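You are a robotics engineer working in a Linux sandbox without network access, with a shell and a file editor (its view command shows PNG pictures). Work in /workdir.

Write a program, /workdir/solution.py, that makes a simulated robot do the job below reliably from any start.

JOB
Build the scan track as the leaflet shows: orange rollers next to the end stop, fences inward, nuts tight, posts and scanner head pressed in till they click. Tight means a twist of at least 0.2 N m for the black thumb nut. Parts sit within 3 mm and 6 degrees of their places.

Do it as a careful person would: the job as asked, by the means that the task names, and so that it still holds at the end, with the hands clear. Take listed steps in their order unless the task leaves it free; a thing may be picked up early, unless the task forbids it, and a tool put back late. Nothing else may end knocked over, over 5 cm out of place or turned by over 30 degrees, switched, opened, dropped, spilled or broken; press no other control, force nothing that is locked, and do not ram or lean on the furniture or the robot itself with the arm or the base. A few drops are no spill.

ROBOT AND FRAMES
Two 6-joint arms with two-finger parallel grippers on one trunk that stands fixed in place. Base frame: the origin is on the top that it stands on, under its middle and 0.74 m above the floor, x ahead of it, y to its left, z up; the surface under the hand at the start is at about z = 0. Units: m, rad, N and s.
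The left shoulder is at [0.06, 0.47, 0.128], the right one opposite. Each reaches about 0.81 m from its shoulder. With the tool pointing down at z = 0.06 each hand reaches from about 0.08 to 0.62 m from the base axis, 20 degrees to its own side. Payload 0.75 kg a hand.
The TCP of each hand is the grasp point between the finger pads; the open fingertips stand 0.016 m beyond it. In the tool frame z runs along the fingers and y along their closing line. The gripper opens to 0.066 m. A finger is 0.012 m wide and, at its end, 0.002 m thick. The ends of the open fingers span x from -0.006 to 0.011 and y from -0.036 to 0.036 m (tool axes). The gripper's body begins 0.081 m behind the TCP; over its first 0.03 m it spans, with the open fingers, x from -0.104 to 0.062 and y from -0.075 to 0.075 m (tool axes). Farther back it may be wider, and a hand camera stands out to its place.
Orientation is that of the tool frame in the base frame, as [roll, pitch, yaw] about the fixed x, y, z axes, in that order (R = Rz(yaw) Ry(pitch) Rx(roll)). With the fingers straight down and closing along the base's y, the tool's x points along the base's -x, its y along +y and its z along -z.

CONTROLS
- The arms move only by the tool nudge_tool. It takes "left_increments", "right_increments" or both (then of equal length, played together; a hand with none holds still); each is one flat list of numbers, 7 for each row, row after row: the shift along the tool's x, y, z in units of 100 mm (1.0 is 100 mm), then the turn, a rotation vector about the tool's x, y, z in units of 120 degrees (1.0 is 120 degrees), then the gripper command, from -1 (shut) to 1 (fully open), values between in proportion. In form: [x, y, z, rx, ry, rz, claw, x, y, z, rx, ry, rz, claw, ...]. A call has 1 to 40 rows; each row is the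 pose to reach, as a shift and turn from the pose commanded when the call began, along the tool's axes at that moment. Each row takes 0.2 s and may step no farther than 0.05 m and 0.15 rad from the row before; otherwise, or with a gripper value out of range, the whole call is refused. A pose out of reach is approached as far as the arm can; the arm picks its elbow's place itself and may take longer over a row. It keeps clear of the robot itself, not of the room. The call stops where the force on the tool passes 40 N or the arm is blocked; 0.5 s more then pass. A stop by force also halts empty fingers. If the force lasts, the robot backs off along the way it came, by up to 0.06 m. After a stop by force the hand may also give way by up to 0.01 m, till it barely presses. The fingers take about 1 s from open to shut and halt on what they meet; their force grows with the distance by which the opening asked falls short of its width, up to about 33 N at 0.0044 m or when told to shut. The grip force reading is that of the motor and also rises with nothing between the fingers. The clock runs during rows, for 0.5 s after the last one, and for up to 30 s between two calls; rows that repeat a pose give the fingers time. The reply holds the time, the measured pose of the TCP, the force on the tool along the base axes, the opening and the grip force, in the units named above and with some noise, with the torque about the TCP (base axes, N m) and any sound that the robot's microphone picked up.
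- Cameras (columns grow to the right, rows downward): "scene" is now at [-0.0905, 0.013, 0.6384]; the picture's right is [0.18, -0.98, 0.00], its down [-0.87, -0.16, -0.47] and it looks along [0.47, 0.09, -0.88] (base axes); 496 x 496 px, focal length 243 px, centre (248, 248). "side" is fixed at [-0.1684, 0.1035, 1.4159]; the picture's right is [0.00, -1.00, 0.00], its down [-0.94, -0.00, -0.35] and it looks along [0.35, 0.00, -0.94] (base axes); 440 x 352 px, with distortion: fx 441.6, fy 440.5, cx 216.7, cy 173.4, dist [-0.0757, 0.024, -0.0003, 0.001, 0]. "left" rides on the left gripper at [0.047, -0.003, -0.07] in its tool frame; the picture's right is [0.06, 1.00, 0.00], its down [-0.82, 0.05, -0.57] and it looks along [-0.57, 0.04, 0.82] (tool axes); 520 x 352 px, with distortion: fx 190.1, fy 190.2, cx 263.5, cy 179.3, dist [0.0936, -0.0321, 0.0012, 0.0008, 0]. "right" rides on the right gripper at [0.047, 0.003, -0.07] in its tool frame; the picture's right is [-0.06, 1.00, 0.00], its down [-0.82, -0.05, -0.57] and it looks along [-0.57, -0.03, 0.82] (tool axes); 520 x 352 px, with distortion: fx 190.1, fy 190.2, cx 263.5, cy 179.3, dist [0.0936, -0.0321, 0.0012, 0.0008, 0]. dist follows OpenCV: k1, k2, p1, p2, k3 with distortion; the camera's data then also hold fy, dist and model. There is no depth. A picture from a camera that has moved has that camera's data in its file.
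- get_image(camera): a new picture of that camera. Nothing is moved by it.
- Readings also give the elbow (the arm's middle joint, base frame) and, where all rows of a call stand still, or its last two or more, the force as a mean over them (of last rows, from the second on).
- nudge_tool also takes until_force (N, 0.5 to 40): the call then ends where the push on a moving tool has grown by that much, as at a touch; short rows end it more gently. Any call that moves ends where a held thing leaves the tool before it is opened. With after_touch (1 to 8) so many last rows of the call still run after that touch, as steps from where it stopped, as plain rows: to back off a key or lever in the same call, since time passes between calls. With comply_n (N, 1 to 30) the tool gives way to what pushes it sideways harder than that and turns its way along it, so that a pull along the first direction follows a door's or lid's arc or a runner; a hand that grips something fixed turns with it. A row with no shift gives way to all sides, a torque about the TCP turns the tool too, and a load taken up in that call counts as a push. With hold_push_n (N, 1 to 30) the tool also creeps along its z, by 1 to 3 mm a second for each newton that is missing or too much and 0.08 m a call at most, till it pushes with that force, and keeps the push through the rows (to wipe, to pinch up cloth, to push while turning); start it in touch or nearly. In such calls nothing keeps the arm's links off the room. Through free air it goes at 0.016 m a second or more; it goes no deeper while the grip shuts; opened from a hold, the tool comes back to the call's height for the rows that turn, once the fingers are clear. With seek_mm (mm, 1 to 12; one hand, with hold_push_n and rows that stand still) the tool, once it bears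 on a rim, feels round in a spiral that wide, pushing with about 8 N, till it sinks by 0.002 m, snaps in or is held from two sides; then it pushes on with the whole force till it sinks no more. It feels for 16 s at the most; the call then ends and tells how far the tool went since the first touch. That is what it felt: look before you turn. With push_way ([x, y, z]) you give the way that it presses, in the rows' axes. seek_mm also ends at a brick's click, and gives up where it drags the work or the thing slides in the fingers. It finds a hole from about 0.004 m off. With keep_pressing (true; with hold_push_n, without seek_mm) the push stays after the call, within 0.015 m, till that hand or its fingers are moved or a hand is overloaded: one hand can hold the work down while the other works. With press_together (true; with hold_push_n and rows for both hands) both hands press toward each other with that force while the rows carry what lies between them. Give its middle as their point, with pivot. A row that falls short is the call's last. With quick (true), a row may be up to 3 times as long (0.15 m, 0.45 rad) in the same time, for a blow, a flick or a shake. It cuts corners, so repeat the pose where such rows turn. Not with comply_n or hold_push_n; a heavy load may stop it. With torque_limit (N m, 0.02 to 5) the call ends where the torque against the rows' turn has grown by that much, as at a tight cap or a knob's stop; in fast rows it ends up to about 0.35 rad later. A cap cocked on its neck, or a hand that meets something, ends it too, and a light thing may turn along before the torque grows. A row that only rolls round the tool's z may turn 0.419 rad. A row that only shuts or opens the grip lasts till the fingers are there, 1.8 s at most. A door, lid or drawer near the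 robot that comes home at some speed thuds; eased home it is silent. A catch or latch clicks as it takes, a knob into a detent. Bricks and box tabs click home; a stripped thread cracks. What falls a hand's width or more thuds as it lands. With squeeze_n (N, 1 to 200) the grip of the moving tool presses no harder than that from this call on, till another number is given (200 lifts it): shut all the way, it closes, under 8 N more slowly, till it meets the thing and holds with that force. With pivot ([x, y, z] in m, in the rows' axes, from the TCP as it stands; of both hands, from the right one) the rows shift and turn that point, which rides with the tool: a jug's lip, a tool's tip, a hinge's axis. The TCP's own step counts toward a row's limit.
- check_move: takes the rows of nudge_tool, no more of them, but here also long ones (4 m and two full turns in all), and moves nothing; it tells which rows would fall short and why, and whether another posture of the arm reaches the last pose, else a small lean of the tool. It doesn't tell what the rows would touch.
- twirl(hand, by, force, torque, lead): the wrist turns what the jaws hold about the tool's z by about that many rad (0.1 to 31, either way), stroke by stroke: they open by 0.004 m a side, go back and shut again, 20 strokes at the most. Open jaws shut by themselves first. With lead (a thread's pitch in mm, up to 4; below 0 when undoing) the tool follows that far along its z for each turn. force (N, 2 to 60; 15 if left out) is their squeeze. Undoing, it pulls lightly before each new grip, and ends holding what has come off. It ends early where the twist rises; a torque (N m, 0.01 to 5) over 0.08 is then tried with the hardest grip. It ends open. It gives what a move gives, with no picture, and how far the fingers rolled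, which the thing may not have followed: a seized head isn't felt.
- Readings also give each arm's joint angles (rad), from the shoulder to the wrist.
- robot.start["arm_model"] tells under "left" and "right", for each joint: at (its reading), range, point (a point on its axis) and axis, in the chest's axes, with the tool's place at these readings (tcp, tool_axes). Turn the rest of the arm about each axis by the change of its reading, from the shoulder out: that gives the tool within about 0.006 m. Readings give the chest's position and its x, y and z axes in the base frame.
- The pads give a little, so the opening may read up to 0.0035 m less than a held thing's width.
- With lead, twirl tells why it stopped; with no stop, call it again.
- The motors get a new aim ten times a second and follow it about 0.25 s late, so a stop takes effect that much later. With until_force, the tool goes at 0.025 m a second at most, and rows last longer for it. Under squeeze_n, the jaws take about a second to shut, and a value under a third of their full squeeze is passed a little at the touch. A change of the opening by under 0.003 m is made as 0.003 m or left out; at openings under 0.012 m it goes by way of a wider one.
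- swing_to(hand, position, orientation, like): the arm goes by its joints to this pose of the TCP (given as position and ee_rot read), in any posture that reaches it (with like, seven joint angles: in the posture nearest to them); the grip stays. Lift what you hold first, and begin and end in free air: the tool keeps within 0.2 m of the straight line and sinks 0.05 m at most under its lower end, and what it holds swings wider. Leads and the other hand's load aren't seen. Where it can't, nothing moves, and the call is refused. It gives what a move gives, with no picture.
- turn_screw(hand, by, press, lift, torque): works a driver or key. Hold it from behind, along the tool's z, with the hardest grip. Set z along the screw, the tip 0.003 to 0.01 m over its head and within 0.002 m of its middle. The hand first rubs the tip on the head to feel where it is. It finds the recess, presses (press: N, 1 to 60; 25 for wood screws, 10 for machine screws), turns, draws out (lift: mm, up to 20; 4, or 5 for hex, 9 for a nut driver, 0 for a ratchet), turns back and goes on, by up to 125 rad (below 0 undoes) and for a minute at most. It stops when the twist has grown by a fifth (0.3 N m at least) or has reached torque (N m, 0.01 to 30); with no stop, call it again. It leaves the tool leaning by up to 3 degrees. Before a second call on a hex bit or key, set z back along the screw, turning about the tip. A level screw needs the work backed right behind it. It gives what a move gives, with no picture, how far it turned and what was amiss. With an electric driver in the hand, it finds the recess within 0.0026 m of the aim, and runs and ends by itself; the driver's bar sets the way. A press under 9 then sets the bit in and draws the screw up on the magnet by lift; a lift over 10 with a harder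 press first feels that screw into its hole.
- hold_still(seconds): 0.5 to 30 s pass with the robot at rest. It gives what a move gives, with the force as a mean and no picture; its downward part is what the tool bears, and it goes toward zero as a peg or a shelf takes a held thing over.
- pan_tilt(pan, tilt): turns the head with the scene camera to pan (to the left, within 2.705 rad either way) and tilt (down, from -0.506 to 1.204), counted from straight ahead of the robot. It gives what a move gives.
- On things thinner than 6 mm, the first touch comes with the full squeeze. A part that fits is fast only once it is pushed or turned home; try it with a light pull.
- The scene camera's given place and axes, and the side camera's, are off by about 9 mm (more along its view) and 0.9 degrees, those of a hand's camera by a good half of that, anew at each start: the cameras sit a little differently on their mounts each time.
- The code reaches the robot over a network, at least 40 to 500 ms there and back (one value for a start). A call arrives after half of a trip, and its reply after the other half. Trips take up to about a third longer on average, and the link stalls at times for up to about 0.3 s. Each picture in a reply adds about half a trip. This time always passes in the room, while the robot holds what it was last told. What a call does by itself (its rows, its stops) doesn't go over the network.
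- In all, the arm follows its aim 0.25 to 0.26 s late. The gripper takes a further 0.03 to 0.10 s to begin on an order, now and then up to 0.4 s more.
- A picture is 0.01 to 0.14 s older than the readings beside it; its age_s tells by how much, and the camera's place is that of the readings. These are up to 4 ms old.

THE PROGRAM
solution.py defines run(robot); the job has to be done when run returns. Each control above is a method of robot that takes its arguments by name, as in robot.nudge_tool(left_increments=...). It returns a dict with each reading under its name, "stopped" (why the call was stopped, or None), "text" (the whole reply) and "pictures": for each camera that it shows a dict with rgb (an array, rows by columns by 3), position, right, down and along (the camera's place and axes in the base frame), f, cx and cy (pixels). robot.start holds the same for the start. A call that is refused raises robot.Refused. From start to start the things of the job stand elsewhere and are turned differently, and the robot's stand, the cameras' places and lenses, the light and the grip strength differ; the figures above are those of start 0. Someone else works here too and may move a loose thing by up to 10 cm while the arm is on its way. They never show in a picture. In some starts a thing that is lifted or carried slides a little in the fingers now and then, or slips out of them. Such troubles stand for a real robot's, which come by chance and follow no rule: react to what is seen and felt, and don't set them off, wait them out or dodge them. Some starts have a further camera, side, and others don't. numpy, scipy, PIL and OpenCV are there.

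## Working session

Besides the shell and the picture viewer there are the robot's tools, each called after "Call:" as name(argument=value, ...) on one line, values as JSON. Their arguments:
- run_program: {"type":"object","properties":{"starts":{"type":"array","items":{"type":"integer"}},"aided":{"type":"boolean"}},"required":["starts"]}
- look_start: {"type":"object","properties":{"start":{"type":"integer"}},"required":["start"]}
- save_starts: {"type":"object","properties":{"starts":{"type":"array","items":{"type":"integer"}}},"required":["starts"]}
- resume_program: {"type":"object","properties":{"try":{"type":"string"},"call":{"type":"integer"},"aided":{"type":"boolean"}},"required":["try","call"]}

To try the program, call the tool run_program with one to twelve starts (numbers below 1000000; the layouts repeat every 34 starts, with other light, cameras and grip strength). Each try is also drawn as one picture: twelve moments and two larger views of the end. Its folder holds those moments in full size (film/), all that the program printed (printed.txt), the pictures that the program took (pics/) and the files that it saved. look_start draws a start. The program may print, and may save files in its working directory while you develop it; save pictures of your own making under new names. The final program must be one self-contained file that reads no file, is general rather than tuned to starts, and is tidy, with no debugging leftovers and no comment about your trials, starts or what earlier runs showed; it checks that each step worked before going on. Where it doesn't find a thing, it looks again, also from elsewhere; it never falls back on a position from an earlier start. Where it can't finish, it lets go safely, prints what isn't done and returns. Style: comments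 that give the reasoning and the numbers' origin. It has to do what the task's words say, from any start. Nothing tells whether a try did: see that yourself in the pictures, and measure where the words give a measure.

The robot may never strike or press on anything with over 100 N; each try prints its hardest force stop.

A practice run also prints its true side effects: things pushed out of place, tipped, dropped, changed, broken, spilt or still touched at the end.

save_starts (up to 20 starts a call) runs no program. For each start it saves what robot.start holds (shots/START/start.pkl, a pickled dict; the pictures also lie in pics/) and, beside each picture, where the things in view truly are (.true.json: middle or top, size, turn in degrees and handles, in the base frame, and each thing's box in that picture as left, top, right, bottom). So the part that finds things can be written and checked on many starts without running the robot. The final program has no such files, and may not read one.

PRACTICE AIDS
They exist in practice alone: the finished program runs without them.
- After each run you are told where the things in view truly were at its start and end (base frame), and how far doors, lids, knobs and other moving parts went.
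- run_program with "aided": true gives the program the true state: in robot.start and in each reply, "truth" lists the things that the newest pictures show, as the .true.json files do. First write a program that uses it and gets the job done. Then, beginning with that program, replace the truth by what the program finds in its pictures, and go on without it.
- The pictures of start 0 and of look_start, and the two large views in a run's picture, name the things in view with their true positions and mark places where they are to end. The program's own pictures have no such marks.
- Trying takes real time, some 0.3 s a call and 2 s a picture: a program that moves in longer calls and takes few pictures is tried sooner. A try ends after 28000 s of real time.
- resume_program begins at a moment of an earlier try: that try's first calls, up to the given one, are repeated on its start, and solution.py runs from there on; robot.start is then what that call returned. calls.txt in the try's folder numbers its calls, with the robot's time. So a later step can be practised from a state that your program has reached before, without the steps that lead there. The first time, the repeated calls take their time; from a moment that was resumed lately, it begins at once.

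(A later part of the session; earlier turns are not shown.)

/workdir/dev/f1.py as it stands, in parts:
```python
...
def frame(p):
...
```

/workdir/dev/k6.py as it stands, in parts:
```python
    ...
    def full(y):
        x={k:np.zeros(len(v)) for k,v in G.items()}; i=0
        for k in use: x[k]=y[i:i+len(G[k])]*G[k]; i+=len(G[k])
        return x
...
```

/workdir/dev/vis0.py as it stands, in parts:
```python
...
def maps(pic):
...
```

View /workdir/view/a.png

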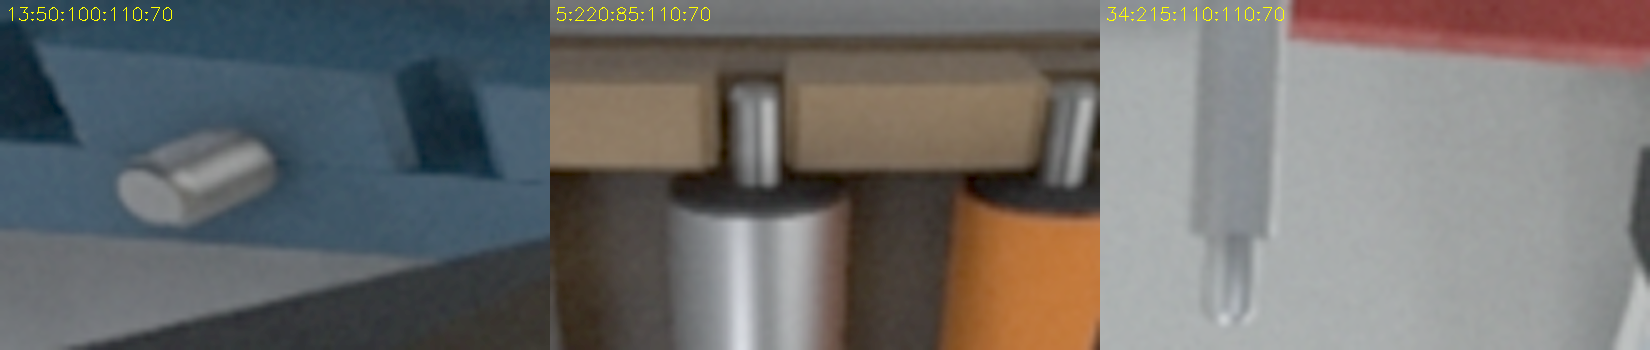

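```bash
mkdir -p /workdir/src && cd /workdir && cat > src/00_geometry.py <<'E'
"""Builds the scan track in the leaflet's order.

The arms' readings are some degrees off, while the parts have about a millimetre of play. So both
arms are first calibrated on pictures of the track frame. Each part is then found by its colour,
measured by fitting its edges in a close picture, measured again in the fingers, lowered into its
seat in small felt steps, and checked in one more picture.

Lengths are in mm and angles in rad; a pose is a 4x4 matrix, or a stack of them.
"""
import itertools

import cv2
import numpy as np
from scipy.optimize import least_squares
from scipy.spatial import ConvexHull
from scipy.spatial.transform import Rotation

X, Y, Z = 0, 1, 2
DEG = np.pi / 180
UP = np.array([0.0, 0.0, 1.0])


class Trouble(Exception):
    """A step that did not work out."""


# ---------------------------------------------------------------------------------- geometry

def turn(axis, angle):
    angle = np.asarray(angle, float)
    pose = np.tile(np.eye(4), angle.shape + (1, 1))
    i, j = (axis + 1) % 3, (axis + 2) % 3
    pose[..., i, i] = pose[..., j, j] = np.cos(angle)
    pose[..., j, i] = np.sin(angle)
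    pose[..., i, j] = -np.sin(angle)
    return pose


def shift(x=0.0, y=0.0, z=0.0):
    x, y, z = np.broadcast_arrays(x, y, z)
    pose = np.tile(np.eye(4), x.shape + (1, 1))
    pose[..., :3, 3] = np.stack([x, y, z], -1)
    return pose


def invert(pose):
    return np.linalg.inv(pose)


def apply(pose, points):
    return points @ np.swapaxes(pose[..., :3, :3], -1, -2) + pose[..., None, :3, 3]


def from_step(step):
    """The pose of a step: a shift and a rotation vector, six numbers."""
    step = np.asarray(step, float)
    pose = shift(step[..., 0], step[..., 1], step[..., 2])
    pose[..., :3, :3] = Rotation.from_rotvec(step[..., 3:]).as_matrix()
    return pose


def step_between(start, end):
    """The step from one pose to another, along the axes of the first."""
    pose = invert(start) @ end
    return np.concatenate([pose[..., :3, 3], Rotation.from_matrix(pose[..., :3, :3]).as_rotvec()], -1)


def norm(vectors):
    return np.linalg.norm(vectors, axis=-1)


def apart(first, second):
    return norm(first[..., :3, 3] - second[..., :3, 3])


def raised(pose, height):
    return shift(z=height) @ pose


def doubt(pose, side, height, yaw, tilt):
    """Covariance of a step from the pose, given deviations about the room's axes (mm, degrees)."""
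    axes = np.kron(np.eye(2), pose[:3, :3].T)
    return axes @ np.diag(np.square([side, side, height, tilt * DEG, tilt * DEG, yaw * DEG])) @ axes.T


def lattice(*axes):
    return np.array(list(itertools.product(*axes)), float)


def spread(low, high, pitch):
    """Evenly spaced values from low to high, no more than about a pitch apart."""
    count = int(round((high - low) / pitch)) + 1
    return np.linspace(low, high, count) if count > 1 else np.array([(low + high) / 2])


# The tool with its fingers down, closing along y; the hand's camera is on the tool's +x side.
DOWN = turn(Y, np.pi)
E
cat > src/10_arm.py <<'E'


# -------------------------------------------------------------------------------------- arms

# The chain of the arm model in the start readings: each joint's offset from the last, and its axis.
CHAIN = (((0, 0, 0), Z), ((0, 0, 0), Y), ((59.55, 0, 300), Y), ((0, 0, 300), Z), ((0, 0, 0), Y), ((0, 0, 0), Z))
WRIST_TO_TCP = 199.7
UPPER_ARM, FOREARM = np.hypot(59.55, 300), 300.0
STRAIGHT_ELBOW = np.arctan2(59.55, 300)
# Inside the joints' ranges, and off the two singular postures (straight elbow, straight wrist).
LOWEST_JOINTS = np.array([-2.2, -1.2, STRAIGHT_ELBOW + 0.24, -1.7, 0.3, -2.9])
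HIGHEST_JOINTS = np.array([2.2, 1.17, 2.75, 1.7, 2.14, 2.9])
OPEN = 66.0
# How far an arm differs from its model, as deviations: joint zeros, the foot's shift and tilt,
# and the camera's seat. They follow from the errors that the robot's description states.
ARM_DOUBT = np.array([3 * DEG] * 6 + [5.0] * 3 + [0.5 * DEG] * 2 + [5.0] * 3 + [0.4 * DEG] * 3)


def link_poses(foot, joints):
    """The pose after each joint, and last that of the tool."""
    poses = [foot]
    for index, (offset, axis) in enumerate(CHAIN):
        poses.append(poses[-1] @ shift(*offset) @ turn(axis, joints[..., index]))
    return poses[1:] + [poses[-1] @ shift(z=WRIST_TO_TCP)]


def solve_joints(foot, tool):
    """The joints for a tool pose, elbow up. Out of reach, the elbow comes out straight."""
    tool = invert(foot) @ tool
    wrist = tool[..., :3, 3] - WRIST_TO_TCP * tool[..., :3, 2]
    waist = np.arctan2(wrist[..., 1], wrist[..., 0])
    out, up = np.hypot(wrist[..., 0], wrist[..., 1]), wrist[..., 2]
    bend = np.arccos(np.clip((out ** 2 + up ** 2 - UPPER_ARM ** 2 - FOREARM ** 2) / (2 * UPPER_ARM * FOREARM), -1, 1))
    lean = np.arctan2(out, up) - np.arctan2(FOREARM * np.sin(bend), UPPER_ARM + FOREARM * np.cos(bend))
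    rest = turn(Y, -lean - bend) @ turn(Z, -waist) @ tool
    return np.stack([waist, lean - STRAIGHT_ELBOW, bend + STRAIGHT_ELBOW,
                     np.arctan2(rest[..., 1, 2], rest[..., 0, 2]), np.arccos(np.clip(rest[..., 2, 2], -1, 1)),
                     np.arctan2(rest[..., 2, 1], -rest[..., 2, 0])], -1)


def camera_pose(data):
    left, _, right = np.linalg.svd(np.array([data["right"], data["down"], data["along"]]).T)
    pose = shift(*(1000 * np.array(data["position"])))
    pose[:3, :3] = left @ right
    return pose


class Arm:
    """One arm. "Joints" are always as the motors read them; "tool" and "camera" are true poses."""

    def __init__(self, robot, hand):
        self.robot, self.hand = robot, hand
        self.side = 1 if hand == "left" else -1
        chest = np.array(robot.start["chest position"])
        self.foot = shift(*(1000 * (chest + robot.start["arm_model"][hand]["point"][1])))
        self.error = np.zeros(len(ARM_DOUBT))
        self.read(robot.start)
        self.mount = invert(self.read_pose) @ camera_pose(robot.start["pictures"][hand])
        self.aim = self.joints.copy()       # the commanded joints, from which rows are counted
        self.aim_known = False
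        self.opening = OPEN                 # the commanded opening
        # How far the aim must lead each joint to move it backward or forward, against friction
        # and sag. These are first guesses from the stated sag; every fine move refines them.
        self.lead = np.array([[-0.3, -1.3, -1.1, -0.3, -0.2, -0.3], [0.3, -0.2, -0.1, 0.3, 0.2, 0.3]]) * DEG
        # Waist turned outward and hand high: clear of the work, the other arm and the head's view.
        self.parking = np.array([0.3 * self.side, -0.2, 1.75, 0.0, 1.6, 0.0])

    def read(self, reply):
        self.reply = reply
        self.read_pose = shift(*(1000 * np.array(reply[self.hand + "_position"])))
        self.read_pose[:3, :3] = Rotation.from_euler("xyz", reply[self.hand + "_ee_rot"]).as_matrix()
        self.joints = solve_joints(self.foot, self.read_pose)
        self.gap = 1000 * reply[self.hand + "_finger_gap"]
        self.force = np.array(reply[self.hand + "_contact_force"])

    def true_foot(self, error):
        return self.foot @ from_step(np.r_[error[6:11], 0])

    def links(self, joints, error=None):
        error = self.error if error is None else error
        return link_poses(self.true_foot(error), joints + error[:6])

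    def tool(self, joints=None):
        return self.links(self.joints if joints is None else joints)[-1]

    def camera(self, joints=None, error=None):
        error = self.error if error is None else error
        return self.links(self.joints if joints is None else joints, error)[-1] @ self.mount @ from_step(error[11:])

    def solve(self, tool):
        """The joints that put the tool at a pose, and whether they are allowed."""
        true = solve_joints(self.true_foot(self.error), tool)
        joints = true - self.error[:6]
        allowed = ((joints >= LOWEST_JOINTS) & (joints <= HIGHEST_JOINTS)).all(-1)
        return joints, allowed & (true[..., 2] > STRAIGHT_ELBOW + 0.1)

    def solve_leaning(self, tool):
        """The joints for the TCP's place, with the tool leant toward the shoulder as far as need be."""
        way = tool[:3, 3] - self.foot[:3, 3]
        pivot = shift(*tool[:3, 3]) @ turn(Z, np.arctan2(way[1], way[0]))
        joints, allowed = self.solve(pivot @ turn(Y, -np.arange(60) * DEG) @ invert(pivot) @ tool)
        return joints[allowed.argmax()] if allowed.any() else None

    def jacobian(self):
        poses = self.links(self.joints)
        axes = np.array([pose[:3, axis] for pose, (_, axis) in zip(poses, CHAIN)])
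        levers = poses[-1][:3, 3] - np.array([pose[:3, 3] for pose in poses[:-1]])
        return np.hstack([np.cross(axes, levers), axes]).T

    def play(self, aims, rest=1, pace=1.0, **options):
        """Command the joints through these aims and rest there for some rows; False if it was stopped."""
        rows = []
        for start, end in zip([self.aim] + list(aims), aims):
            for count in itertools.count(1):
                joints = np.linspace(start, end, count + 1)
                tools = link_poses(self.foot, joints)[-1]
                steps = step_between(tools[:-1], tools[1:])
                # A row may step 50 mm and 0.15 rad.
                if norm(steps[:, :3]).max() < 47 * pace and norm(steps[:, 3:]).max() < 0.145 * pace:
                    break
            rows.extend(joints[1:])
        rows.extend([rows[-1]] * rest)
        for first in range(0, len(rows), 40):
            joints = np.array([self.aim] + rows[first:first + 40])
            tools = link_poses(self.foot, joints)[-1]
            steps = step_between(tools[0], tools[1:]) / np.repeat([100, 120 * DEG], 3)
            increments = np.c_[steps, np.full(len(steps), 2 * self.opening / OPEN - 1)]
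            self.read(self.robot.nudge_tool(**{self.hand + "_increments": increments.ravel().tolist()}, **options))
            self.aim = joints[-1]
            if self.reply["stopped"]:
                self.lose_aim()
                return False
        return True

    def lose_aim(self):
        """After a stop or one of the robot's own skills, the command lies about where the tool is."""
        self.aim, self.aim_known = self.joints.copy(), False

    def fix_aim(self):
        """In free air, make the commanded pose known again: only swing_to takes an absolute one."""
        if not self.aim_known:
            aim = np.clip(self.joints + self.lead.mean(0), LOWEST_JOINTS, HIGHEST_JOINTS)
            tool = link_poses(self.foot, aim)[-1]
            like = np.insert(aim * [-self.side, 1, 1, -self.side, 1, -self.side], 2, 0)
            try:
                self.read(self.robot.swing_to(
                    hand=self.hand, position=(tool[:3, 3] / 1000).tolist(),
                    orientation=Rotation.from_matrix(tool[:3, :3]).as_euler("xyz").tolist(), like=like.tolist()))
            except self.robot.Refused:
                return
            self.aim, self.aim_known = aim, not self.reply["stopped"]

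    def sweep(self, path, rest=1):
        """A coarse move through free air."""
        if not self.play([joints + self.lead.mean(0) for joints in path], rest):
            raise Trouble(f"the {self.hand} arm was stopped on its way: {self.reply['stopped']}")

    def glide(self, tool, learn=True, rest=1, **options):
        """A fine, straight move. The aim leads each joint by its friction; False if it was stopped."""
        start = self.tool()
        way = step_between(start, tool)
        count = int(max(norm(way[:3]) / 12, norm(way[3:]) / 0.05)) + 1
        path, _ = self.solve(start @ from_step(np.linspace(0, 1, count + 1)[1:, None] * way))
        if np.abs(path[-1] - self.joints).max() > 1.0 or apart(self.tool(path[-1]), tool) > 3:
            raise Trouble(f"the {self.hand} arm cannot reach on in a straight line")
        travel = path[-1] - self.joints
        forward, each = (travel > 0).astype(int), np.arange(6)
        moving = np.abs(travel) > 0.06 * DEG      # less than this the motors do not resolve
        lead = np.where(moving, self.lead[forward, each], np.clip(self.aim - self.joints, *self.lead))
        if not self.play(list(path + lead), rest, **options):
            return False
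        if learn:
            short = np.clip(np.where(moving, path[-1] - self.joints, 0), -DEG, DEG)
            self.lead[forward, each] += 0.7 * short
            self.lead[1 - forward, each] += 0.3 * short
            self.lead.sort(0)
        return True

    def settle(self, tool, point=(0, 0, 0), within=0.8, tries=4):
        """Glide to a pose until a point that rides on the tool is over its place; gives the miss."""
        point = np.array([point], float)
        for _ in range(tries):
            if not self.glide(tool):
                raise Trouble(f"the {self.hand} hand met something: {self.reply['stopped']}")
            miss = (apply(self.tool(), point) - apply(tool, point))[0]
            if norm(miss[:2]) < within and abs(miss[2]) < 2 * within:
                break
        return miss

    def set_fingers(self, opening, **options):
        self.opening = float(np.clip(opening, 0, OPEN))
        return self.play([self.aim], rest=1, **options)
E
cat > src/20_vision.py <<'E'


# ------------------------------------------------------------------------------------ vision

# Hue (degrees), its tolerance, and the least and most saturation of each colour, in the plane of
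# log(red / green) and log(blue / green) with the grey table as zero. Measured on the parts.
HUES = {"blue": (152, 25, 0.25, 2.0), "orange": (-52, 14, 0.75, 3.0), "red": (-5, 20, 0.5, 3.0),
        "yellow": (-81, 12, 0.7, 4.0), "wood": (-53, 22, 0.2, 0.75), "green": (-138, 30, 0.3, 3.0)}


def ramp(values, low, high):
    return np.clip((values - low) / (high - low), 0, 1)


class Picture:
    """A picture with its camera's true pose, the table's grey in it, and a mask of what the robot hides."""

    def __init__(self, data, pose, grey=None):
        self.rgb = np.asarray(data["rgb"])[..., :3]
        self.size = np.array(self.rgb.shape[1::-1])
        self.pose, self.grey = pose, grey
        self.focus = np.array([data["f"], data.get("fy", data["f"])])
        self.centre = np.array([data["cx"], data["cy"]])
        self.lens = np.array(data.get("dist", np.zeros(5)), float)
        self.hidden = np.zeros(self.rgb.shape[:2], bool)
        # The square root evens out the grain, so that edges on dark parts count as well.
        self.smooth = cv2.GaussianBlur(np.sqrt(255 * self.rgb.astype(np.float32)), (0, 0), 0.7)
        self.maps = {}

    def pixels(self, local):
        """Where points given in the camera's frame show (OpenCV's lens model)."""
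        depth = np.maximum(local[..., 2], 1.0)
        x, y = local[..., 0] / depth, local[..., 1] / depth
        square = np.minimum(x * x + y * y, 3.0)
        k1, k2, p1, p2 = self.lens[:4]
        gain = 1 + k1 * square + k2 * square * square
        return np.stack([x * gain + 2 * p1 * x * y + p2 * (square + 2 * x * x),
                         y * gain + 2 * p2 * x * y + p1 * (square + 2 * y * y)], -1) * self.focus + self.centre

    def project(self, pose, points):
        return self.pixels(apply(invert(self.pose) @ pose, points))

    def on_level(self, pixels, height):
        """The points at a height that show at these pixels."""
        rays = np.c_[(pixels - self.centre) / self.focus, np.ones(len(pixels))] * 100
        for _ in range(8):
            rays[:, :2] += (pixels - self.pixels(rays)) / self.focus * 90
        rays = rays @ self.pose[:3, :3].T
        return self.pose[:3, 3] + rays * ((height - self.pose[2, 3]) / np.minimum(rays[:, 2], -1e-6))[:, None]

    def index(self, pixels):
        """Rows and columns of pixels, and which of them are in view."""
        whole = np.rint(np.clip(pixels, -9, 9999)).astype(np.int32)
        seen = ((whole > 2) & (whole < self.size - 3)).all(-1)
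        whole[~seen] = 0
        return whole[..., 1], whole[..., 0], seen & ~self.hidden[whole[..., 1], whole[..., 0]]

    def hide(self, pose, solids, margin):
        """Mask the convex hull of each set of points."""
        mask = np.zeros(self.hidden.shape, np.uint8)
        for points in solids:
            outline = np.clip(self.project(pose, points), -3000, 3000).astype(np.int32)
            cv2.fillConvexPoly(mask, cv2.convexHull(outline), 1)
        self.hidden |= cv2.dilate(mask, cv2.getStructuringElement(cv2.MORPH_ELLIPSE, (2 * margin + 1,) * 2)) > 0

    def table_grey(self):
        """The table's colour: it is the commonest bright, unsaturated one in front of the robot."""
        rows, columns, seen = self.index(self.project(np.eye(4), lattice(range(50, 550, 10), range(-400, 400, 10), [0])))
        if seen.sum() < 200:
            rows, columns, seen = *np.nonzero(~self.hidden), slice(None)
        colours = self.rgb[rows[seen], columns[seen]] + 4.0
        colours = colours[np.ptp(np.log(colours), axis=1) < 0.45]
        return np.median(colours[colours.sum(1) >= np.median(colours.sum(1))], 0)

    def colour(self, name):
        """How well each pixel has a colour, from 0 to 1."""
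        if name not in self.maps:
            logs = np.log((cv2.GaussianBlur(self.rgb.astype(np.float32), (0, 0), 0.5) + 4) / self.grey)
            red, blue, light = logs[..., 0] - logs[..., 1], logs[..., 2] - logs[..., 1], logs.mean(2)
            saturation = np.hypot(red, blue)
            plain = ramp(saturation, 0.3, 0.18)
            if name in HUES:
                hue, tolerance, least, most = HUES[name]
                off = np.abs((np.arctan2(blue, red) / DEG - hue + 180) % 360 - 180)
                match = (ramp(off, 1.4 * tolerance, 0.7 * tolerance) * ramp(saturation, 0.7 * least, 1.2 * least)
                         * ramp(saturation, 1.2 * most, 0.8 * most))
            else:
                # Light varies over the table, so brightness is taken against the neighbourhood's.
                around = cv2.medianBlur(np.clip(128 + 60 * light, 0, 255).astype(np.uint8), 41)
                light = light - np.maximum((around - 128.0) / 60, -0.35)
                rough = cv2.blur(norm(np.stack(np.gradient(cv2.GaussianBlur(light, (0, 0), 0.8)), -1)), (3, 3))
                match = plain * {"black": ramp(light, -0.45, -0.8), "white": ramp(light, -0.05, 0.2),
                                 "steel": ramp(rough, 0.015, 0.05) * ramp(light, -1.2, -0.8),
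                                 "table": ramp(light, -0.5, -0.35) * ramp(rough, 0.06, 0.04)}[name]
            self.maps[name] = match.astype(np.float32)
        return self.maps[name]

    def edge_map(self, reach):
        """For eight directions, how clearly an edge across that direction runs within some pixels."""
        if reach not in self.maps:
            across = cv2.Sobel(self.smooth, cv2.CV_32F, 1, 0) / 8
            down = cv2.Sobel(self.smooth, cv2.CV_32F, 0, 1) / 8
            xx, xy, yy = (across * across).sum(2), (across * down).sum(2), (down * down).sum(2)
            strength, direction = (xx + yy) / (xx + yy + 36), 0.5 * np.arctan2(2 * xy, xx - yy)
            disc = cv2.getStructuringElement(cv2.MORPH_ELLIPSE, (2 * reach - 1,) * 2)
            self.maps[reach] = np.array([
                cv2.GaussianBlur(cv2.dilate(strength * np.cos(direction - np.float32(k * np.pi / 8)) ** 8, disc),
                                 (0, 0), 0.7 * reach) for k in range(8)])
        return self.maps[reach]

    def edges_along(self, pixels, normals, reach):
        """Offsets and clarity of the four strongest edges on a short line through each pixel."""
        offsets = np.arange(-reach - 1, reach + 1.01, 0.5)
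        profile = 0
        for beside in (-1, 0, 1):
            line = (pixels + beside * normals[:, ::-1] * [-1, 1])[:, None] + offsets[:, None] * normals[:, None]
            profile += cv2.remap(self.smooth, line.astype(np.float32), None, cv2.INTER_LINEAR,
                                 borderMode=cv2.BORDER_REPLICATE) / 3
        slope = norm(profile[:, 2:] - profile[:, :-2])
        before, here, after = slope[:, :-2], slope[:, 1:-1], slope[:, 2:]
        peaks = np.where((here > before) & (here >= after) & (here > 2), here / (here + 8), 0)
        places = offsets[2:-2] + 0.25 * (before - after) / np.minimum(before - 2 * here + after, -1e-6)
        best = np.argsort(-peaks, 1)[:, :4]
        return np.take_along_axis(places, best, 1), np.take_along_axis(peaks, best, 1)


class Shape:
    """A rigid thing: edges to look for, convex solids that hide edges, and rounded boxes to keep clear of."""

    def __init__(self):
        self.lines, self.rings, self.rods, self.solids, self.blocks = [], [], [], [], []

    def line(self, *corners):
        corners = np.array(corners, float)
        self.lines += list(zip(corners[:-1], corners[1:]))

    def ring(self, centre, radius, axis=Z):
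        self.rings.append((np.array(centre, float), radius, axis))

    def solid(self, corners):
        self.solids.append(np.unique(np.round(ConvexHull(corners).equations, 5), axis=0))

    def block(self, low, high, radius=0.0):
        low, high = np.minimum(low, high), np.maximum(low, high)
        self.blocks.append(((low + high) / 2, np.maximum((high - low) / 2 - radius, 0), radius))

    def box(self, low, high):
        corners = lattice(*zip(low, high))
        self.lines += [(a, b) for a, b in itertools.combinations(corners, 2) if (a != b).sum() == 1]
        self.solid(corners)
        self.block(low, high)

    def rod(self, start, radius, length, axis=Z, rims=(0, 1)):
        start, (along, u, v) = np.array(start, float), np.roll(np.eye(3), -axis, 0)
        self.rods.append((start, radius, length, along))
        for end in rims:
            self.ring(start + end * length * along, radius, axis)
        rim = start + radius * 0.99 * np.array([np.cos(a) * u + np.sin(a) * v for a in np.arange(16) * np.pi / 8])
        self.solid(np.r_[rim, rim + length * along])
        self.block(start - radius * (u + v), start + radius * (u + v) + length * along, min(radius, length / 2))

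    def edge_points(self, eye, pitch):
        """Points on the edges and on the rods' outlines as seen from the eye, with their directions."""
        lines, points, directions = list(self.lines), [], []
        for start, radius, length, along in self.rods:
            toward = eye - start - along * (along @ (eye - start))
            near = min(radius / max(norm(toward), 1e-6), 0.999)
            toward /= max(norm(toward), 1e-6)
            for side in (1, -1):
                foot = start + radius * (near * toward + side * np.sqrt(1 - near ** 2) * np.cross(along, toward))
                lines.append((foot, foot + length * along))
        for start, end in lines:
            count = max(1, int(norm(end - start) / pitch))
            points.append(np.linspace(start, end, count + 2)[1:-1])
            directions.append(np.tile((end - start) / norm(end - start), (count, 1)))
        for centre, radius, axis in self.rings:
            _, u, v = np.roll(np.eye(3), -axis, 0)
            angles = np.linspace(0, 2 * np.pi, max(8, int(8 * radius / pitch)), endpoint=False)[:, None]
            points.append(centre + radius * (np.cos(angles) * u + np.sin(angles) * v))
            directions.append(np.cos(angles) * v - np.sin(angles) * u)
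        return np.concatenate(points), np.concatenate(directions)

    def hides(self, eye, points):
        hidden = np.zeros(len(points), bool)
        for planes in self.solids:
            closing = (points - eye) @ planes[:, :3].T + 1e-9
            crossing = -(planes[:, :3] @ eye + planes[:, 3] + 0.2) / closing
            hidden |= np.where(closing < 0, crossing, 0).max(1) < np.minimum(np.where(closing > 0, crossing, 1).min(1), 1)
        return hidden


class Outline:
    """The edge points of a shape that a picture should show, given the other things that may hide them."""

    def __init__(self, picture, shape, pose, others=()):
        eye = (invert(pose) @ picture.pose)[:3, 3]
        points, directions = shape.edge_points(eye, max(1.2, 2.5 * norm(eye) / picture.focus[0]))
        local = apply(invert(picture.pose) @ pose, points)
        pixels = picture.pixels(local)
        tangents = picture.project(pose, points + 0.1 * directions) - pixels
        end_on = norm(tangents) * local[:, 2] < 0.03 * picture.focus[0]
        keep = np.flatnonzero(picture.index(pixels)[2] & (local[:, 2] > 20) & ~end_on)
        keep = keep[~shape.hides(eye, points[keep])]
        for other, place in others:
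            keep = keep[~other.hides((invert(place) @ picture.pose)[:3, 3], apply(invert(place) @ pose, points[keep]))]
        self.points, self.pixels = points[keep], pixels[keep]
        self.normals = tangents[keep, ::-1] * [-1, 1] / norm(tangents[keep])[:, None]


class Fit:
    """A fitted pose, its score (the edges' mean clarity) and the information that the edges gave."""

    def __init__(self, pose, score=0.0, information=np.zeros((6, 6)), count=0):
        self.pose, self.score, self.information, self.count = pose, score, information, count


def fit_edges(picture, shape, pose, prior, covariance, others=()):
    """Pull a shape's edges onto the picture's by robust least squares, held by what was known before."""
    stiffness = np.linalg.inv(covariance)
    for reach, width in ((6, 2.5), (4, 1.4), (3, 0.9)):
        outline = Outline(picture, shape, pose, others)
        if len(outline.points) < 10:
            return Fit(pose)
        places, clarity = picture.edges_along(outline.pixels, outline.normals, reach)
        each = np.arange(len(places))
        for _ in range(4):
            pixels = picture.project(pose, outline.points)
            misses = ((pixels - outline.pixels) * outline.normals).sum(1)[:, None] - places
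            weights = clarity / (1 + (misses / width) ** 2) ** 2
            miss, weight = misses[each, weights.argmax(1)], weights.max(1)
            slopes = np.stack([((picture.project(pose, outline.points + 0.01 * axis) - pixels) * outline.normals).sum(1)
                               for axis in np.eye(3)], 1) / 0.01
            slopes = np.c_[slopes, np.cross(outline.points, slopes)]
            # Neighbouring points share their errors, so each counts as good to only 1 px.
            information = slopes.T @ (slopes * weight[:, None])
            pull = slopes.T @ (weight * miss) + stiffness @ step_between(prior, pose)
            pose = pose @ from_step(-np.linalg.solve(information + stiffness, pull))
    return Fit(pose, weight.mean(), information, len(weight))


def scatter(covariance, count):
    return np.random.default_rng(count).multivariate_normal(np.zeros(6), covariance, count, method="eigh")


def colour_score(picture, kind, poses):
    """How well poses put a thing's coloured points on their colours, and its surroundings off them."""
    total = 0
    for colour, weight, points in kind.patches:
        rows, columns, seen = picture.index(picture.project(poses, points))
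        # Points out of view count as undecided.
        total += weight * np.where(seen, picture.colour(colour)[rows, columns], 0.3).mean(-1)
    return total


def measure(picture, kind, prior, covariance, others=()):
    """The best pose near a prior one: a random search that narrows down, then edge fits of its winners."""
    outline = Outline(picture, kind.shape, prior, others)
    if len(outline.points) < 10:
        return Fit(prior)
    some = np.linspace(0, len(outline.points) - 1, min(200, len(outline.points))).astype(int)
    points = outline.points[some]
    directions = np.rint(np.arctan2(*outline.normals[some].T[::-1]) * 8 / np.pi).astype(int) % 8
    blur = norm(picture.project(prior @ from_step(scatter(covariance, 40)), points) - outline.pixels[some]).mean()
    steps = scatter(covariance, int(np.clip(300 * blur, 400, 8000)))
    for reach, narrowing in ((4, 0.25), (4, 0.15), (2, 0.08), (1, 0))[(0 if blur > 6 else 2):]:
        poses = prior @ from_step(steps)
        rows, columns, seen = picture.index(picture.project(poses, points))
        score = np.where(seen, picture.edge_map(reach)[directions, rows, columns], 0.2).mean(1)
        score += 0.3 * colour_score(picture, kind, poses)
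        score -= 0.003 * (steps @ np.linalg.inv(covariance) * steps).sum(1)
        winners = steps[np.argsort(-score)[:30]]
        steps = np.repeat(winners, 25, 0) + narrowing * scatter(covariance, 750)
    starts = [prior] + list(prior @ from_step(winners[[0, 1, 10]]))
    fits = [fit_edges(picture, kind.shape, pose, prior, covariance, others) for pose in starts]
    return max(fits, key=lambda fit: fit.score + 0.3 * colour_score(picture, kind, fit.pose))


def detect(picture, kind, count, allowed, others=()):
    """Up to count things of a kind that rest on the table where allowed(points) holds, best first."""
    colour, _, anchors = kind.patches[0]
    pixels = np.argwhere((picture.colour(colour) > 0.5) & ~picture.hidden)[:, ::-1].astype(float)
    random, guesses = np.random.default_rng(0), []
    for rest in kind.rests:
        # Each guess puts some point of that colour on some pixel of that colour.
        chosen = apply(rest, anchors)
        seeds = picture.on_level(pixels, chosen[:, 2].mean())
        seeds = seeds[allowed(seeds)]
        if len(seeds):
            draws = int(np.clip(40 * len(seeds), 2000, 30000))
            seeds, chosen = seeds[random.integers(len(seeds), size=draws)], chosen[random.integers(len(chosen), size=draws)]
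            guesses.append(shift(seeds[:, 0], seeds[:, 1]) @ turn(Z, random.uniform(0, 2 * np.pi, draws))
                           @ shift(-chosen[:, 0], -chosen[:, 1]) @ rest)
    if not guesses:
        return []
    guesses = np.concatenate(guesses)
    scores = np.concatenate([colour_score(picture, kind, some) for some in np.array_split(guesses, 10)])
    found = []
    for _ in range(count + 4):
        if scores.max() < 0.2:
            break
        pose = guesses[scores.argmax()]
        for side, yaw in ((8, 6), (4, 3), (2, 1)):
            near = pose @ from_step(scatter(doubt(pose, side, 0, yaw, 0), 400))
            pose = near[colour_score(picture, kind, near).argmax()]
        scores[kind.overlap(guesses[scores.argmax()], guesses) | kind.overlap(pose, guesses)] = 0
        # Colour alone does not tell a thing's two ends apart.
        ends = [pose, shift(*pose[:3, 3]) @ turn(Z, np.pi) @ shift(*-pose[:3, 3]) @ pose][:1 + kind.has_ends]
        fit = max((measure(picture, kind, end, doubt(end, 5, 2, 2, 0.7), others) for end in ends), key=lambda f: f.score)
        fit.score *= max(colour_score(picture, kind, fit.pose), 0)
        if fit.score > kind.least_found and allowed(fit.pose[None, :3, 3])[0]:
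            found.append(fit)
    kept = []
    for fit in sorted(found, key=lambda f: -f.score):
        if not any(kind.overlap(fit.pose, other.pose) for other in kept):
            kept.append(fit)
    return kept[:count]
E
cat > src/30_kit.py <<'E'


# ----------------------------------------------------------------------------------- the kit
# All sizes were measured on the parts, by fitting these shapes to calibrated pictures.

SLOTS = -159 + 48 * np.arange(7)        # the rollers' pockets along the frame; +x is the end stop's end
STOP_SLOT, MIDDLE = 169, -15            # the rails and the posts' ears are centred on MIDDLE
WALL_TOP, WALL_LINE, EAR_TOP, EAR_LINE = 40, 76, 27.5, 106
STUDS = lattice((MIDDLE - 120, MIDDLE + 120), (-WALL_LINE, WALL_LINE))
TRAY_PLACES = 46 * np.arange(-3, 4)
RAIL_BASE, POST_SHOULDER, BEAM_SOCKET, STAND_TOP = 5, 114.5, 16, 19.5
HALF_TURNS = turn(Z, [0, np.pi])
ALL_ROUND = turn(Z, np.arange(24) * 15 * DEG)


class Kind:
    """What all things of one kind share."""

    has_ends = False            # whether a half turn makes a difference
    rests = [np.eye(4)]         # how it can lie on the table
    alike = np.eye(4)[None]     # turns that leave it the same
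    least_found = 0.12          # scores below which it counts as not found, or not measured
    least_fit = 0.25

    def __init__(self, name, **traits):
        self.name, self.shape, self.patches = name, Shape(), []
        vars(self).update(traits)

    def paint(self, colour, weight, *axes):
        """Points that show a colour, or with a negative weight, points around it that do not."""
        self.patches.append((colour, weight, lattice(*axes) if len(axes) == 3 else axes[0]))

    def overlap(self, pose, others):
        """Whether the middles of other poses lie within this one's outline, seen from above."""
        half = np.max([np.abs(middle) + half + radius for middle, half, radius in self.shape.blocks], 0)
        offset = (others[..., :3, 3] - pose[:3, 3]) * [1, 1, 0]
        return (np.abs(offset @ pose[:3, :3]) < half + 5).all(-1)


def circle(radius, height, count=12):
    angles = np.arange(count) * 2 * np.pi / count
    return np.c_[radius * np.cos(angles), radius * np.sin(angles), np.full(count, height)]


def grasps(places, tilts, depth=0.0, yaw=0.0):
    """Tool poses in a part's frame: over each place, tilted about the closing line, held off by depth."""
    return np.array([shift(*place) @ turn(Z, yaw) @ turn(Y, tilt * DEG) @ DOWN @ shift(z=-depth)
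                     for place in places for tilt in tilts])


def make_frame():
    kind = Kind("frame", has_ends=True, least_found=0.2, least_fit=0.3)
    shape, top = kind.shape, WALL_TOP
    for x in (-185, 185):
        shape.line((x, -64, 1.5), (x, 64, 1.5))
        shape.line((x, -88, 0), (x, 88, 0))
    shape.block((-185, -88, 0), (185, 88, 2))
    for side in (1, -1):
        inner, line, outer = 64 * side, WALL_LINE * side, 88 * side
        shape.solid(lattice((-185, 185), (line, outer), (0, top)))
        shape.block((-185, inner, 0), (185, outer, top))
        shape.line((-185, outer, 0), (-185, outer, top), (185, outer, top), (185, outer, 0), (-185, outer, 0))
        for x in (-185, 185):
            shape.line((x, outer, top), (x, inner, top), (x, inner, 1.5))
        last, last_lip = -185, -185
        for x, half, bottom in [(x, 4.4, 29) for x in SLOTS] + [(STOP_SLOT, 3.5, 3)]:
            lip = half + 2      # each pocket's mouth has a 2 mm chamfer
            tooth = ((last, 0), (last, top - 2), (last_lip, top), (x - lip, top), (x - half, top - 2), (x - half, 0))
            shape.solid([(u, y, z) for y in (inner, line) for u, z in tooth])
            shape.solid(lattice((x - half, x + half), (inner, line), (0, bottom)))
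            shape.line((last_lip, inner, top), (x - lip, inner, top), (x - lip, line, top), (x + lip, line, top), (x + lip, inner, top))
            shape.line((x - half, line, top - 2), (x - half, inner, top - 2), (x - half, inner, bottom),
                       (x + half, inner, bottom), (x + half, inner, top - 2), (x + half, line, top - 2))
            last, last_lip = x + half, x + lip
        shape.solid(lattice((last_lip, 185), (inner, line), (0, top)))
        shape.line((last_lip, inner, top), (185, inner, top))
        shape.box((MIDDLE - 16, outer, 0), (MIDDLE + 16, 122 * side, EAR_TOP))
        shape.ring((MIDDLE, EAR_LINE * side, EAR_TOP), 5)
    for x, y in STUDS:
        shape.rod((x, y, top), 3, 14.5)
    kind.paint("blue", 1, spread(-175, 175, 35), (-80, -40, 0, 40, 80), [2])
    kind.paint("blue", -0.5, (-205, 205), spread(-60, 60, 30), [0])
    return kind


def make_roller(colour):
    """Its axis is x. It is held a little off its middle, so that the hand's camera sees one end."""
    kind = Kind(colour + " roller", rests=[shift(z=14)], width=28, spare=9, rise=25, first_touch=11)
    kind.shape.rod((-60.5, 0, 0), 14, 121, X)
    kind.shape.rod((-74.5, 0, 0), 3.8, 149, X)
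    kind.paint(colour, 1, spread(-54, 54, 12), (-7, 0, 7), [0])
    kind.alike = (HALF_TURNS[:, None] @ turn(X, np.arange(-25, 26, 5) * DEG)).reshape(-1, 4, 4)
    kind.grasps = grasps(lattice((-25, -12, 0, 15, 28), [0], [0]), range(-25, 26, 5), depth=6)
    kind.best_grasp = (-15, 0, 0)
    return kind


def make_stop():
    kind = Kind("end stop", alike=HALF_TURNS, width=20, spare=14, rise=45, first_touch=38)
    kind.shape.box((-10, -61.25, 0), (10, 61.25, 66))
    for side in (1, -1):
        kind.shape.box((-3, 61.25 * side, 1.5), (3, 74.5 * side, 38))
    kind.paint("red", 1, (-7, 7), spread(-56, 56, 16), spread(6, 62, 14))
    kind.grasps = grasps(lattice([0], (-35, -15, 0, 15, 35), [56]), range(-40, 41, 5), yaw=np.pi / 2)
    kind.best_grasp = (0, -15, 56)
    return kind


def make_rail():
    """Its length is x; the fence stands on the +y edge and is what the fingers hold."""
    kind = Kind("rail", has_ends=True, width=6, spare=16, rise=25, first_touch=15)
    shape = kind.shape
    shape.box((-165, -12, 0), (165, 12, RAIL_BASE))
    for x in (-120, 120):
        shape.ring((x, 0, RAIL_BASE), 4.5)
    fence = ((-85, RAIL_BASE), (-70, 30), (70, 30), (85, RAIL_BASE))
    for y in (6, 12):
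        shape.line(*[(x, y, z) for x, z in fence])
    shape.solid([(x, y, z) for x, z in fence for y in (6, 12)])
    shape.block((-80, 6, 0), (80, 12, 30))
    kind.paint("yellow", 0.6, spread(-158, 158, 20), (-7, 7), [3])
    kind.paint("yellow", 0.4, spread(-65, 65, 13), [9], (15, 26))
    one_way = grasps(lattice(range(-60, 61, 20), [9], [26]), range(-35, 36, 5))
    kind.grasps = np.r_[one_way, one_way @ turn(Z, np.pi)]
    kind.best_grasp = (0, 9, 26)
    return kind


def make_nut():
    kind = Kind("nut", alike=ALL_ROUND, width=25.5, spare=14, rise=20, first_touch=10)
    kind.shape.rod((0, 0, 0), 12.8, 13)
    kind.shape.ring((0, 0, 13), 3.9)
    kind.paint("black", 1, np.r_[circle(8, 11), circle(8, 3)])
    kind.paint("black", -1, circle(26, 6))
    kind.grasps = grasps([(0, 0, 18)], range(-30, 31, 10))
    kind.best_grasp = (0, 0, 18)
    return kind


def make_post():
    """Its origin is where it bears on the stand or the ear; a peg lies below, the beam's pin on top."""
    kind = Kind("post", alike=ALL_ROUND, width=16, spare=18, rise=28, first_touch=18, least_fit=0.15)
    kind.shape.rod((0, 0, 0), 8, POST_SHOULDER)
    kind.shape.rod((0, 0, POST_SHOULDER), 4.8, 14, rims=(1,))
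    kind.paint("steel", 1, [0], [0], spread(5, 110, 8))
    kind.grasps = grasps([(0, 0, 85)], range(-60, 61, 5))
    kind.best_grasp = (0, 0, 85)
    return kind


def make_beam():
    kind = Kind("beam", alike=HALF_TURNS, width=32, spare=14, rise=22, first_touch=16)
    kind.shape.box((-122, -16, 0), (122, 16, 10))
    kind.shape.rod((0, 0, 10), 12.5, BEAM_SOCKET - 10)
    kind.shape.ring((0, 0, BEAM_SOCKET), 8)
    for x in (-EAR_LINE, EAR_LINE):
        kind.shape.ring((x, 0, 10), 5.5)
    kind.paint("black", 1, np.r_[spread(-116, -24, 13), spread(24, 116, 13)], (-10, 10), [6])
    kind.paint("black", -1, spread(-130, 130, 26), (-30, 30), [5])
    kind.grasps = grasps(lattice(range(-60, 61, 20), [0], [18]), range(-40, 41, 5))
    kind.best_grasp = (0, 0, 18)
    return kind


def make_head():
    """Its origin is where it bears on the stand or the socket; its spigot lies below."""
    kind = Kind("scanner head", alike=ALL_ROUND, width=42, spare=14, rise=22, first_touch=14)
    kind.shape.rod((0, 0, 0), 21, 27.5)
    kind.shape.ring((0, 0, 29.5), 8.3)
    kind.paint("green", 0.5, circle(3, 30, 6))
    kind.paint("white", 0.5, circle(15, 27))
    kind.grasps = grasps([(0, 0, 14)], range(-55, 56, 5), depth=5)
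    kind.best_grasp = (0, 0, 14)
    return kind


def make_tray(filled):
    """The rollers' tray; its length is x. It is looked for with its rollers in it."""
    kind = Kind("tray")
    for side in (1, -1):
        kind.shape.box((-158, 64 * side, 0), (158, 78 * side, 26))
    for x in TRAY_PLACES if filled else ():
        kind.shape.rod((x, -60.5, 24), 14, 121, Y)
    kind.paint("wood", 1, spread(-150, 150, 15), (-71, 71), [22])
    kind.paint("table", -0.6, spread(-150, 150, 23), (-50, 0, 50), [15])
    return kind


def make_stand(filled):
    """The stand of the posts and the scanner head; its length is y. It is looked for with them in it."""
    kind = Kind("stand")
    kind.shape.box((-22, -80, 0), (22, 80, STAND_TOP))
    kind.paint("wood", 0.7, (-17, 17), (-74, -48, -36, 36, 48, 74), [12])
    kind.paint("wood", -0.7, (-55, 55), spread(-80, 80, 40), [10])
    if filled:
        kind.shape.rod((0, 0, STAND_TOP), 21, 27.5)
        kind.shape.ring((0, 0, STAND_TOP + 29.5), 8.3)
        for y in (-62, 62):
            kind.shape.rod((0, y, STAND_TOP), 8, POST_SHOULDER, rims=())
        kind.paint("green", 0.3, circle(3, STAND_TOP + 30, 6))
    return kind


def make_leaflet():
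    """An A3 sheet that leans back by 30 degrees; z runs up the sheet and +x into its prop."""
    kind = Kind("leaflet", rests=[turn(Y, 30 * DEG)], least_found=0.05)
    kind.shape.line((0, -210, 0), (0, -210, 297), (0, 210, 297), (0, 210, 0), (0, -210, 0))
    for z in (96, 181, 266):
        kind.shape.line((0, -203, z), (0, 203, z))
    for y in (-101, 0, 101):
        kind.shape.line((0, y, 96), (0, y, 266))
    kind.shape.block((0, -210, 0), (100, 210, 297))
    kind.paint("blue", 0.5, [0], (125, 145, 165), (212, 224))       # the frame, drawn in the first step
    kind.paint("red", 0.25, [0], [-183], (225, 235))                # the end stop, in the fourth
    kind.paint("yellow", 0.25, [0], (-110, -135, -160), (22, 60))   # the rails, in the last view
    return kind


FRAME, STEEL, ORANGE, STOP = make_frame(), make_roller("steel"), make_roller("orange"), make_stop()
RAIL, NUT, POST, BEAM, HEAD = make_rail(), make_nut(), make_post(), make_beam(), make_head()
TRAY, FULL_TRAY, STAND, FULL_STAND = make_tray(False), make_tray(True), make_stand(False), make_stand(True)
LEAFLET = make_leaflet()

# A finger's cross-sections, from pictures at several openings: z, x from and to, and thickness.
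FINGER = np.array([(15, -2, 9.5, 2), (-12, -9, 15, 12), (-40, -17, 21.5, 23), (-48, -20, 28, 25),
                   (-61, -23, 26, 25), (-68, -23, 22, 25)])


def finger_solids(gap):
    return [np.array([(x, side * (gap / 2 + y), z) for z, low, high, thickness in pair
                      for x in (low, high) for y in (max(0, -0.07 * z), thickness)])
            for side in (1, -1) for pair in zip(FINGER[:-1], FINGER[1:])]
E
```

```text
(no output)
```

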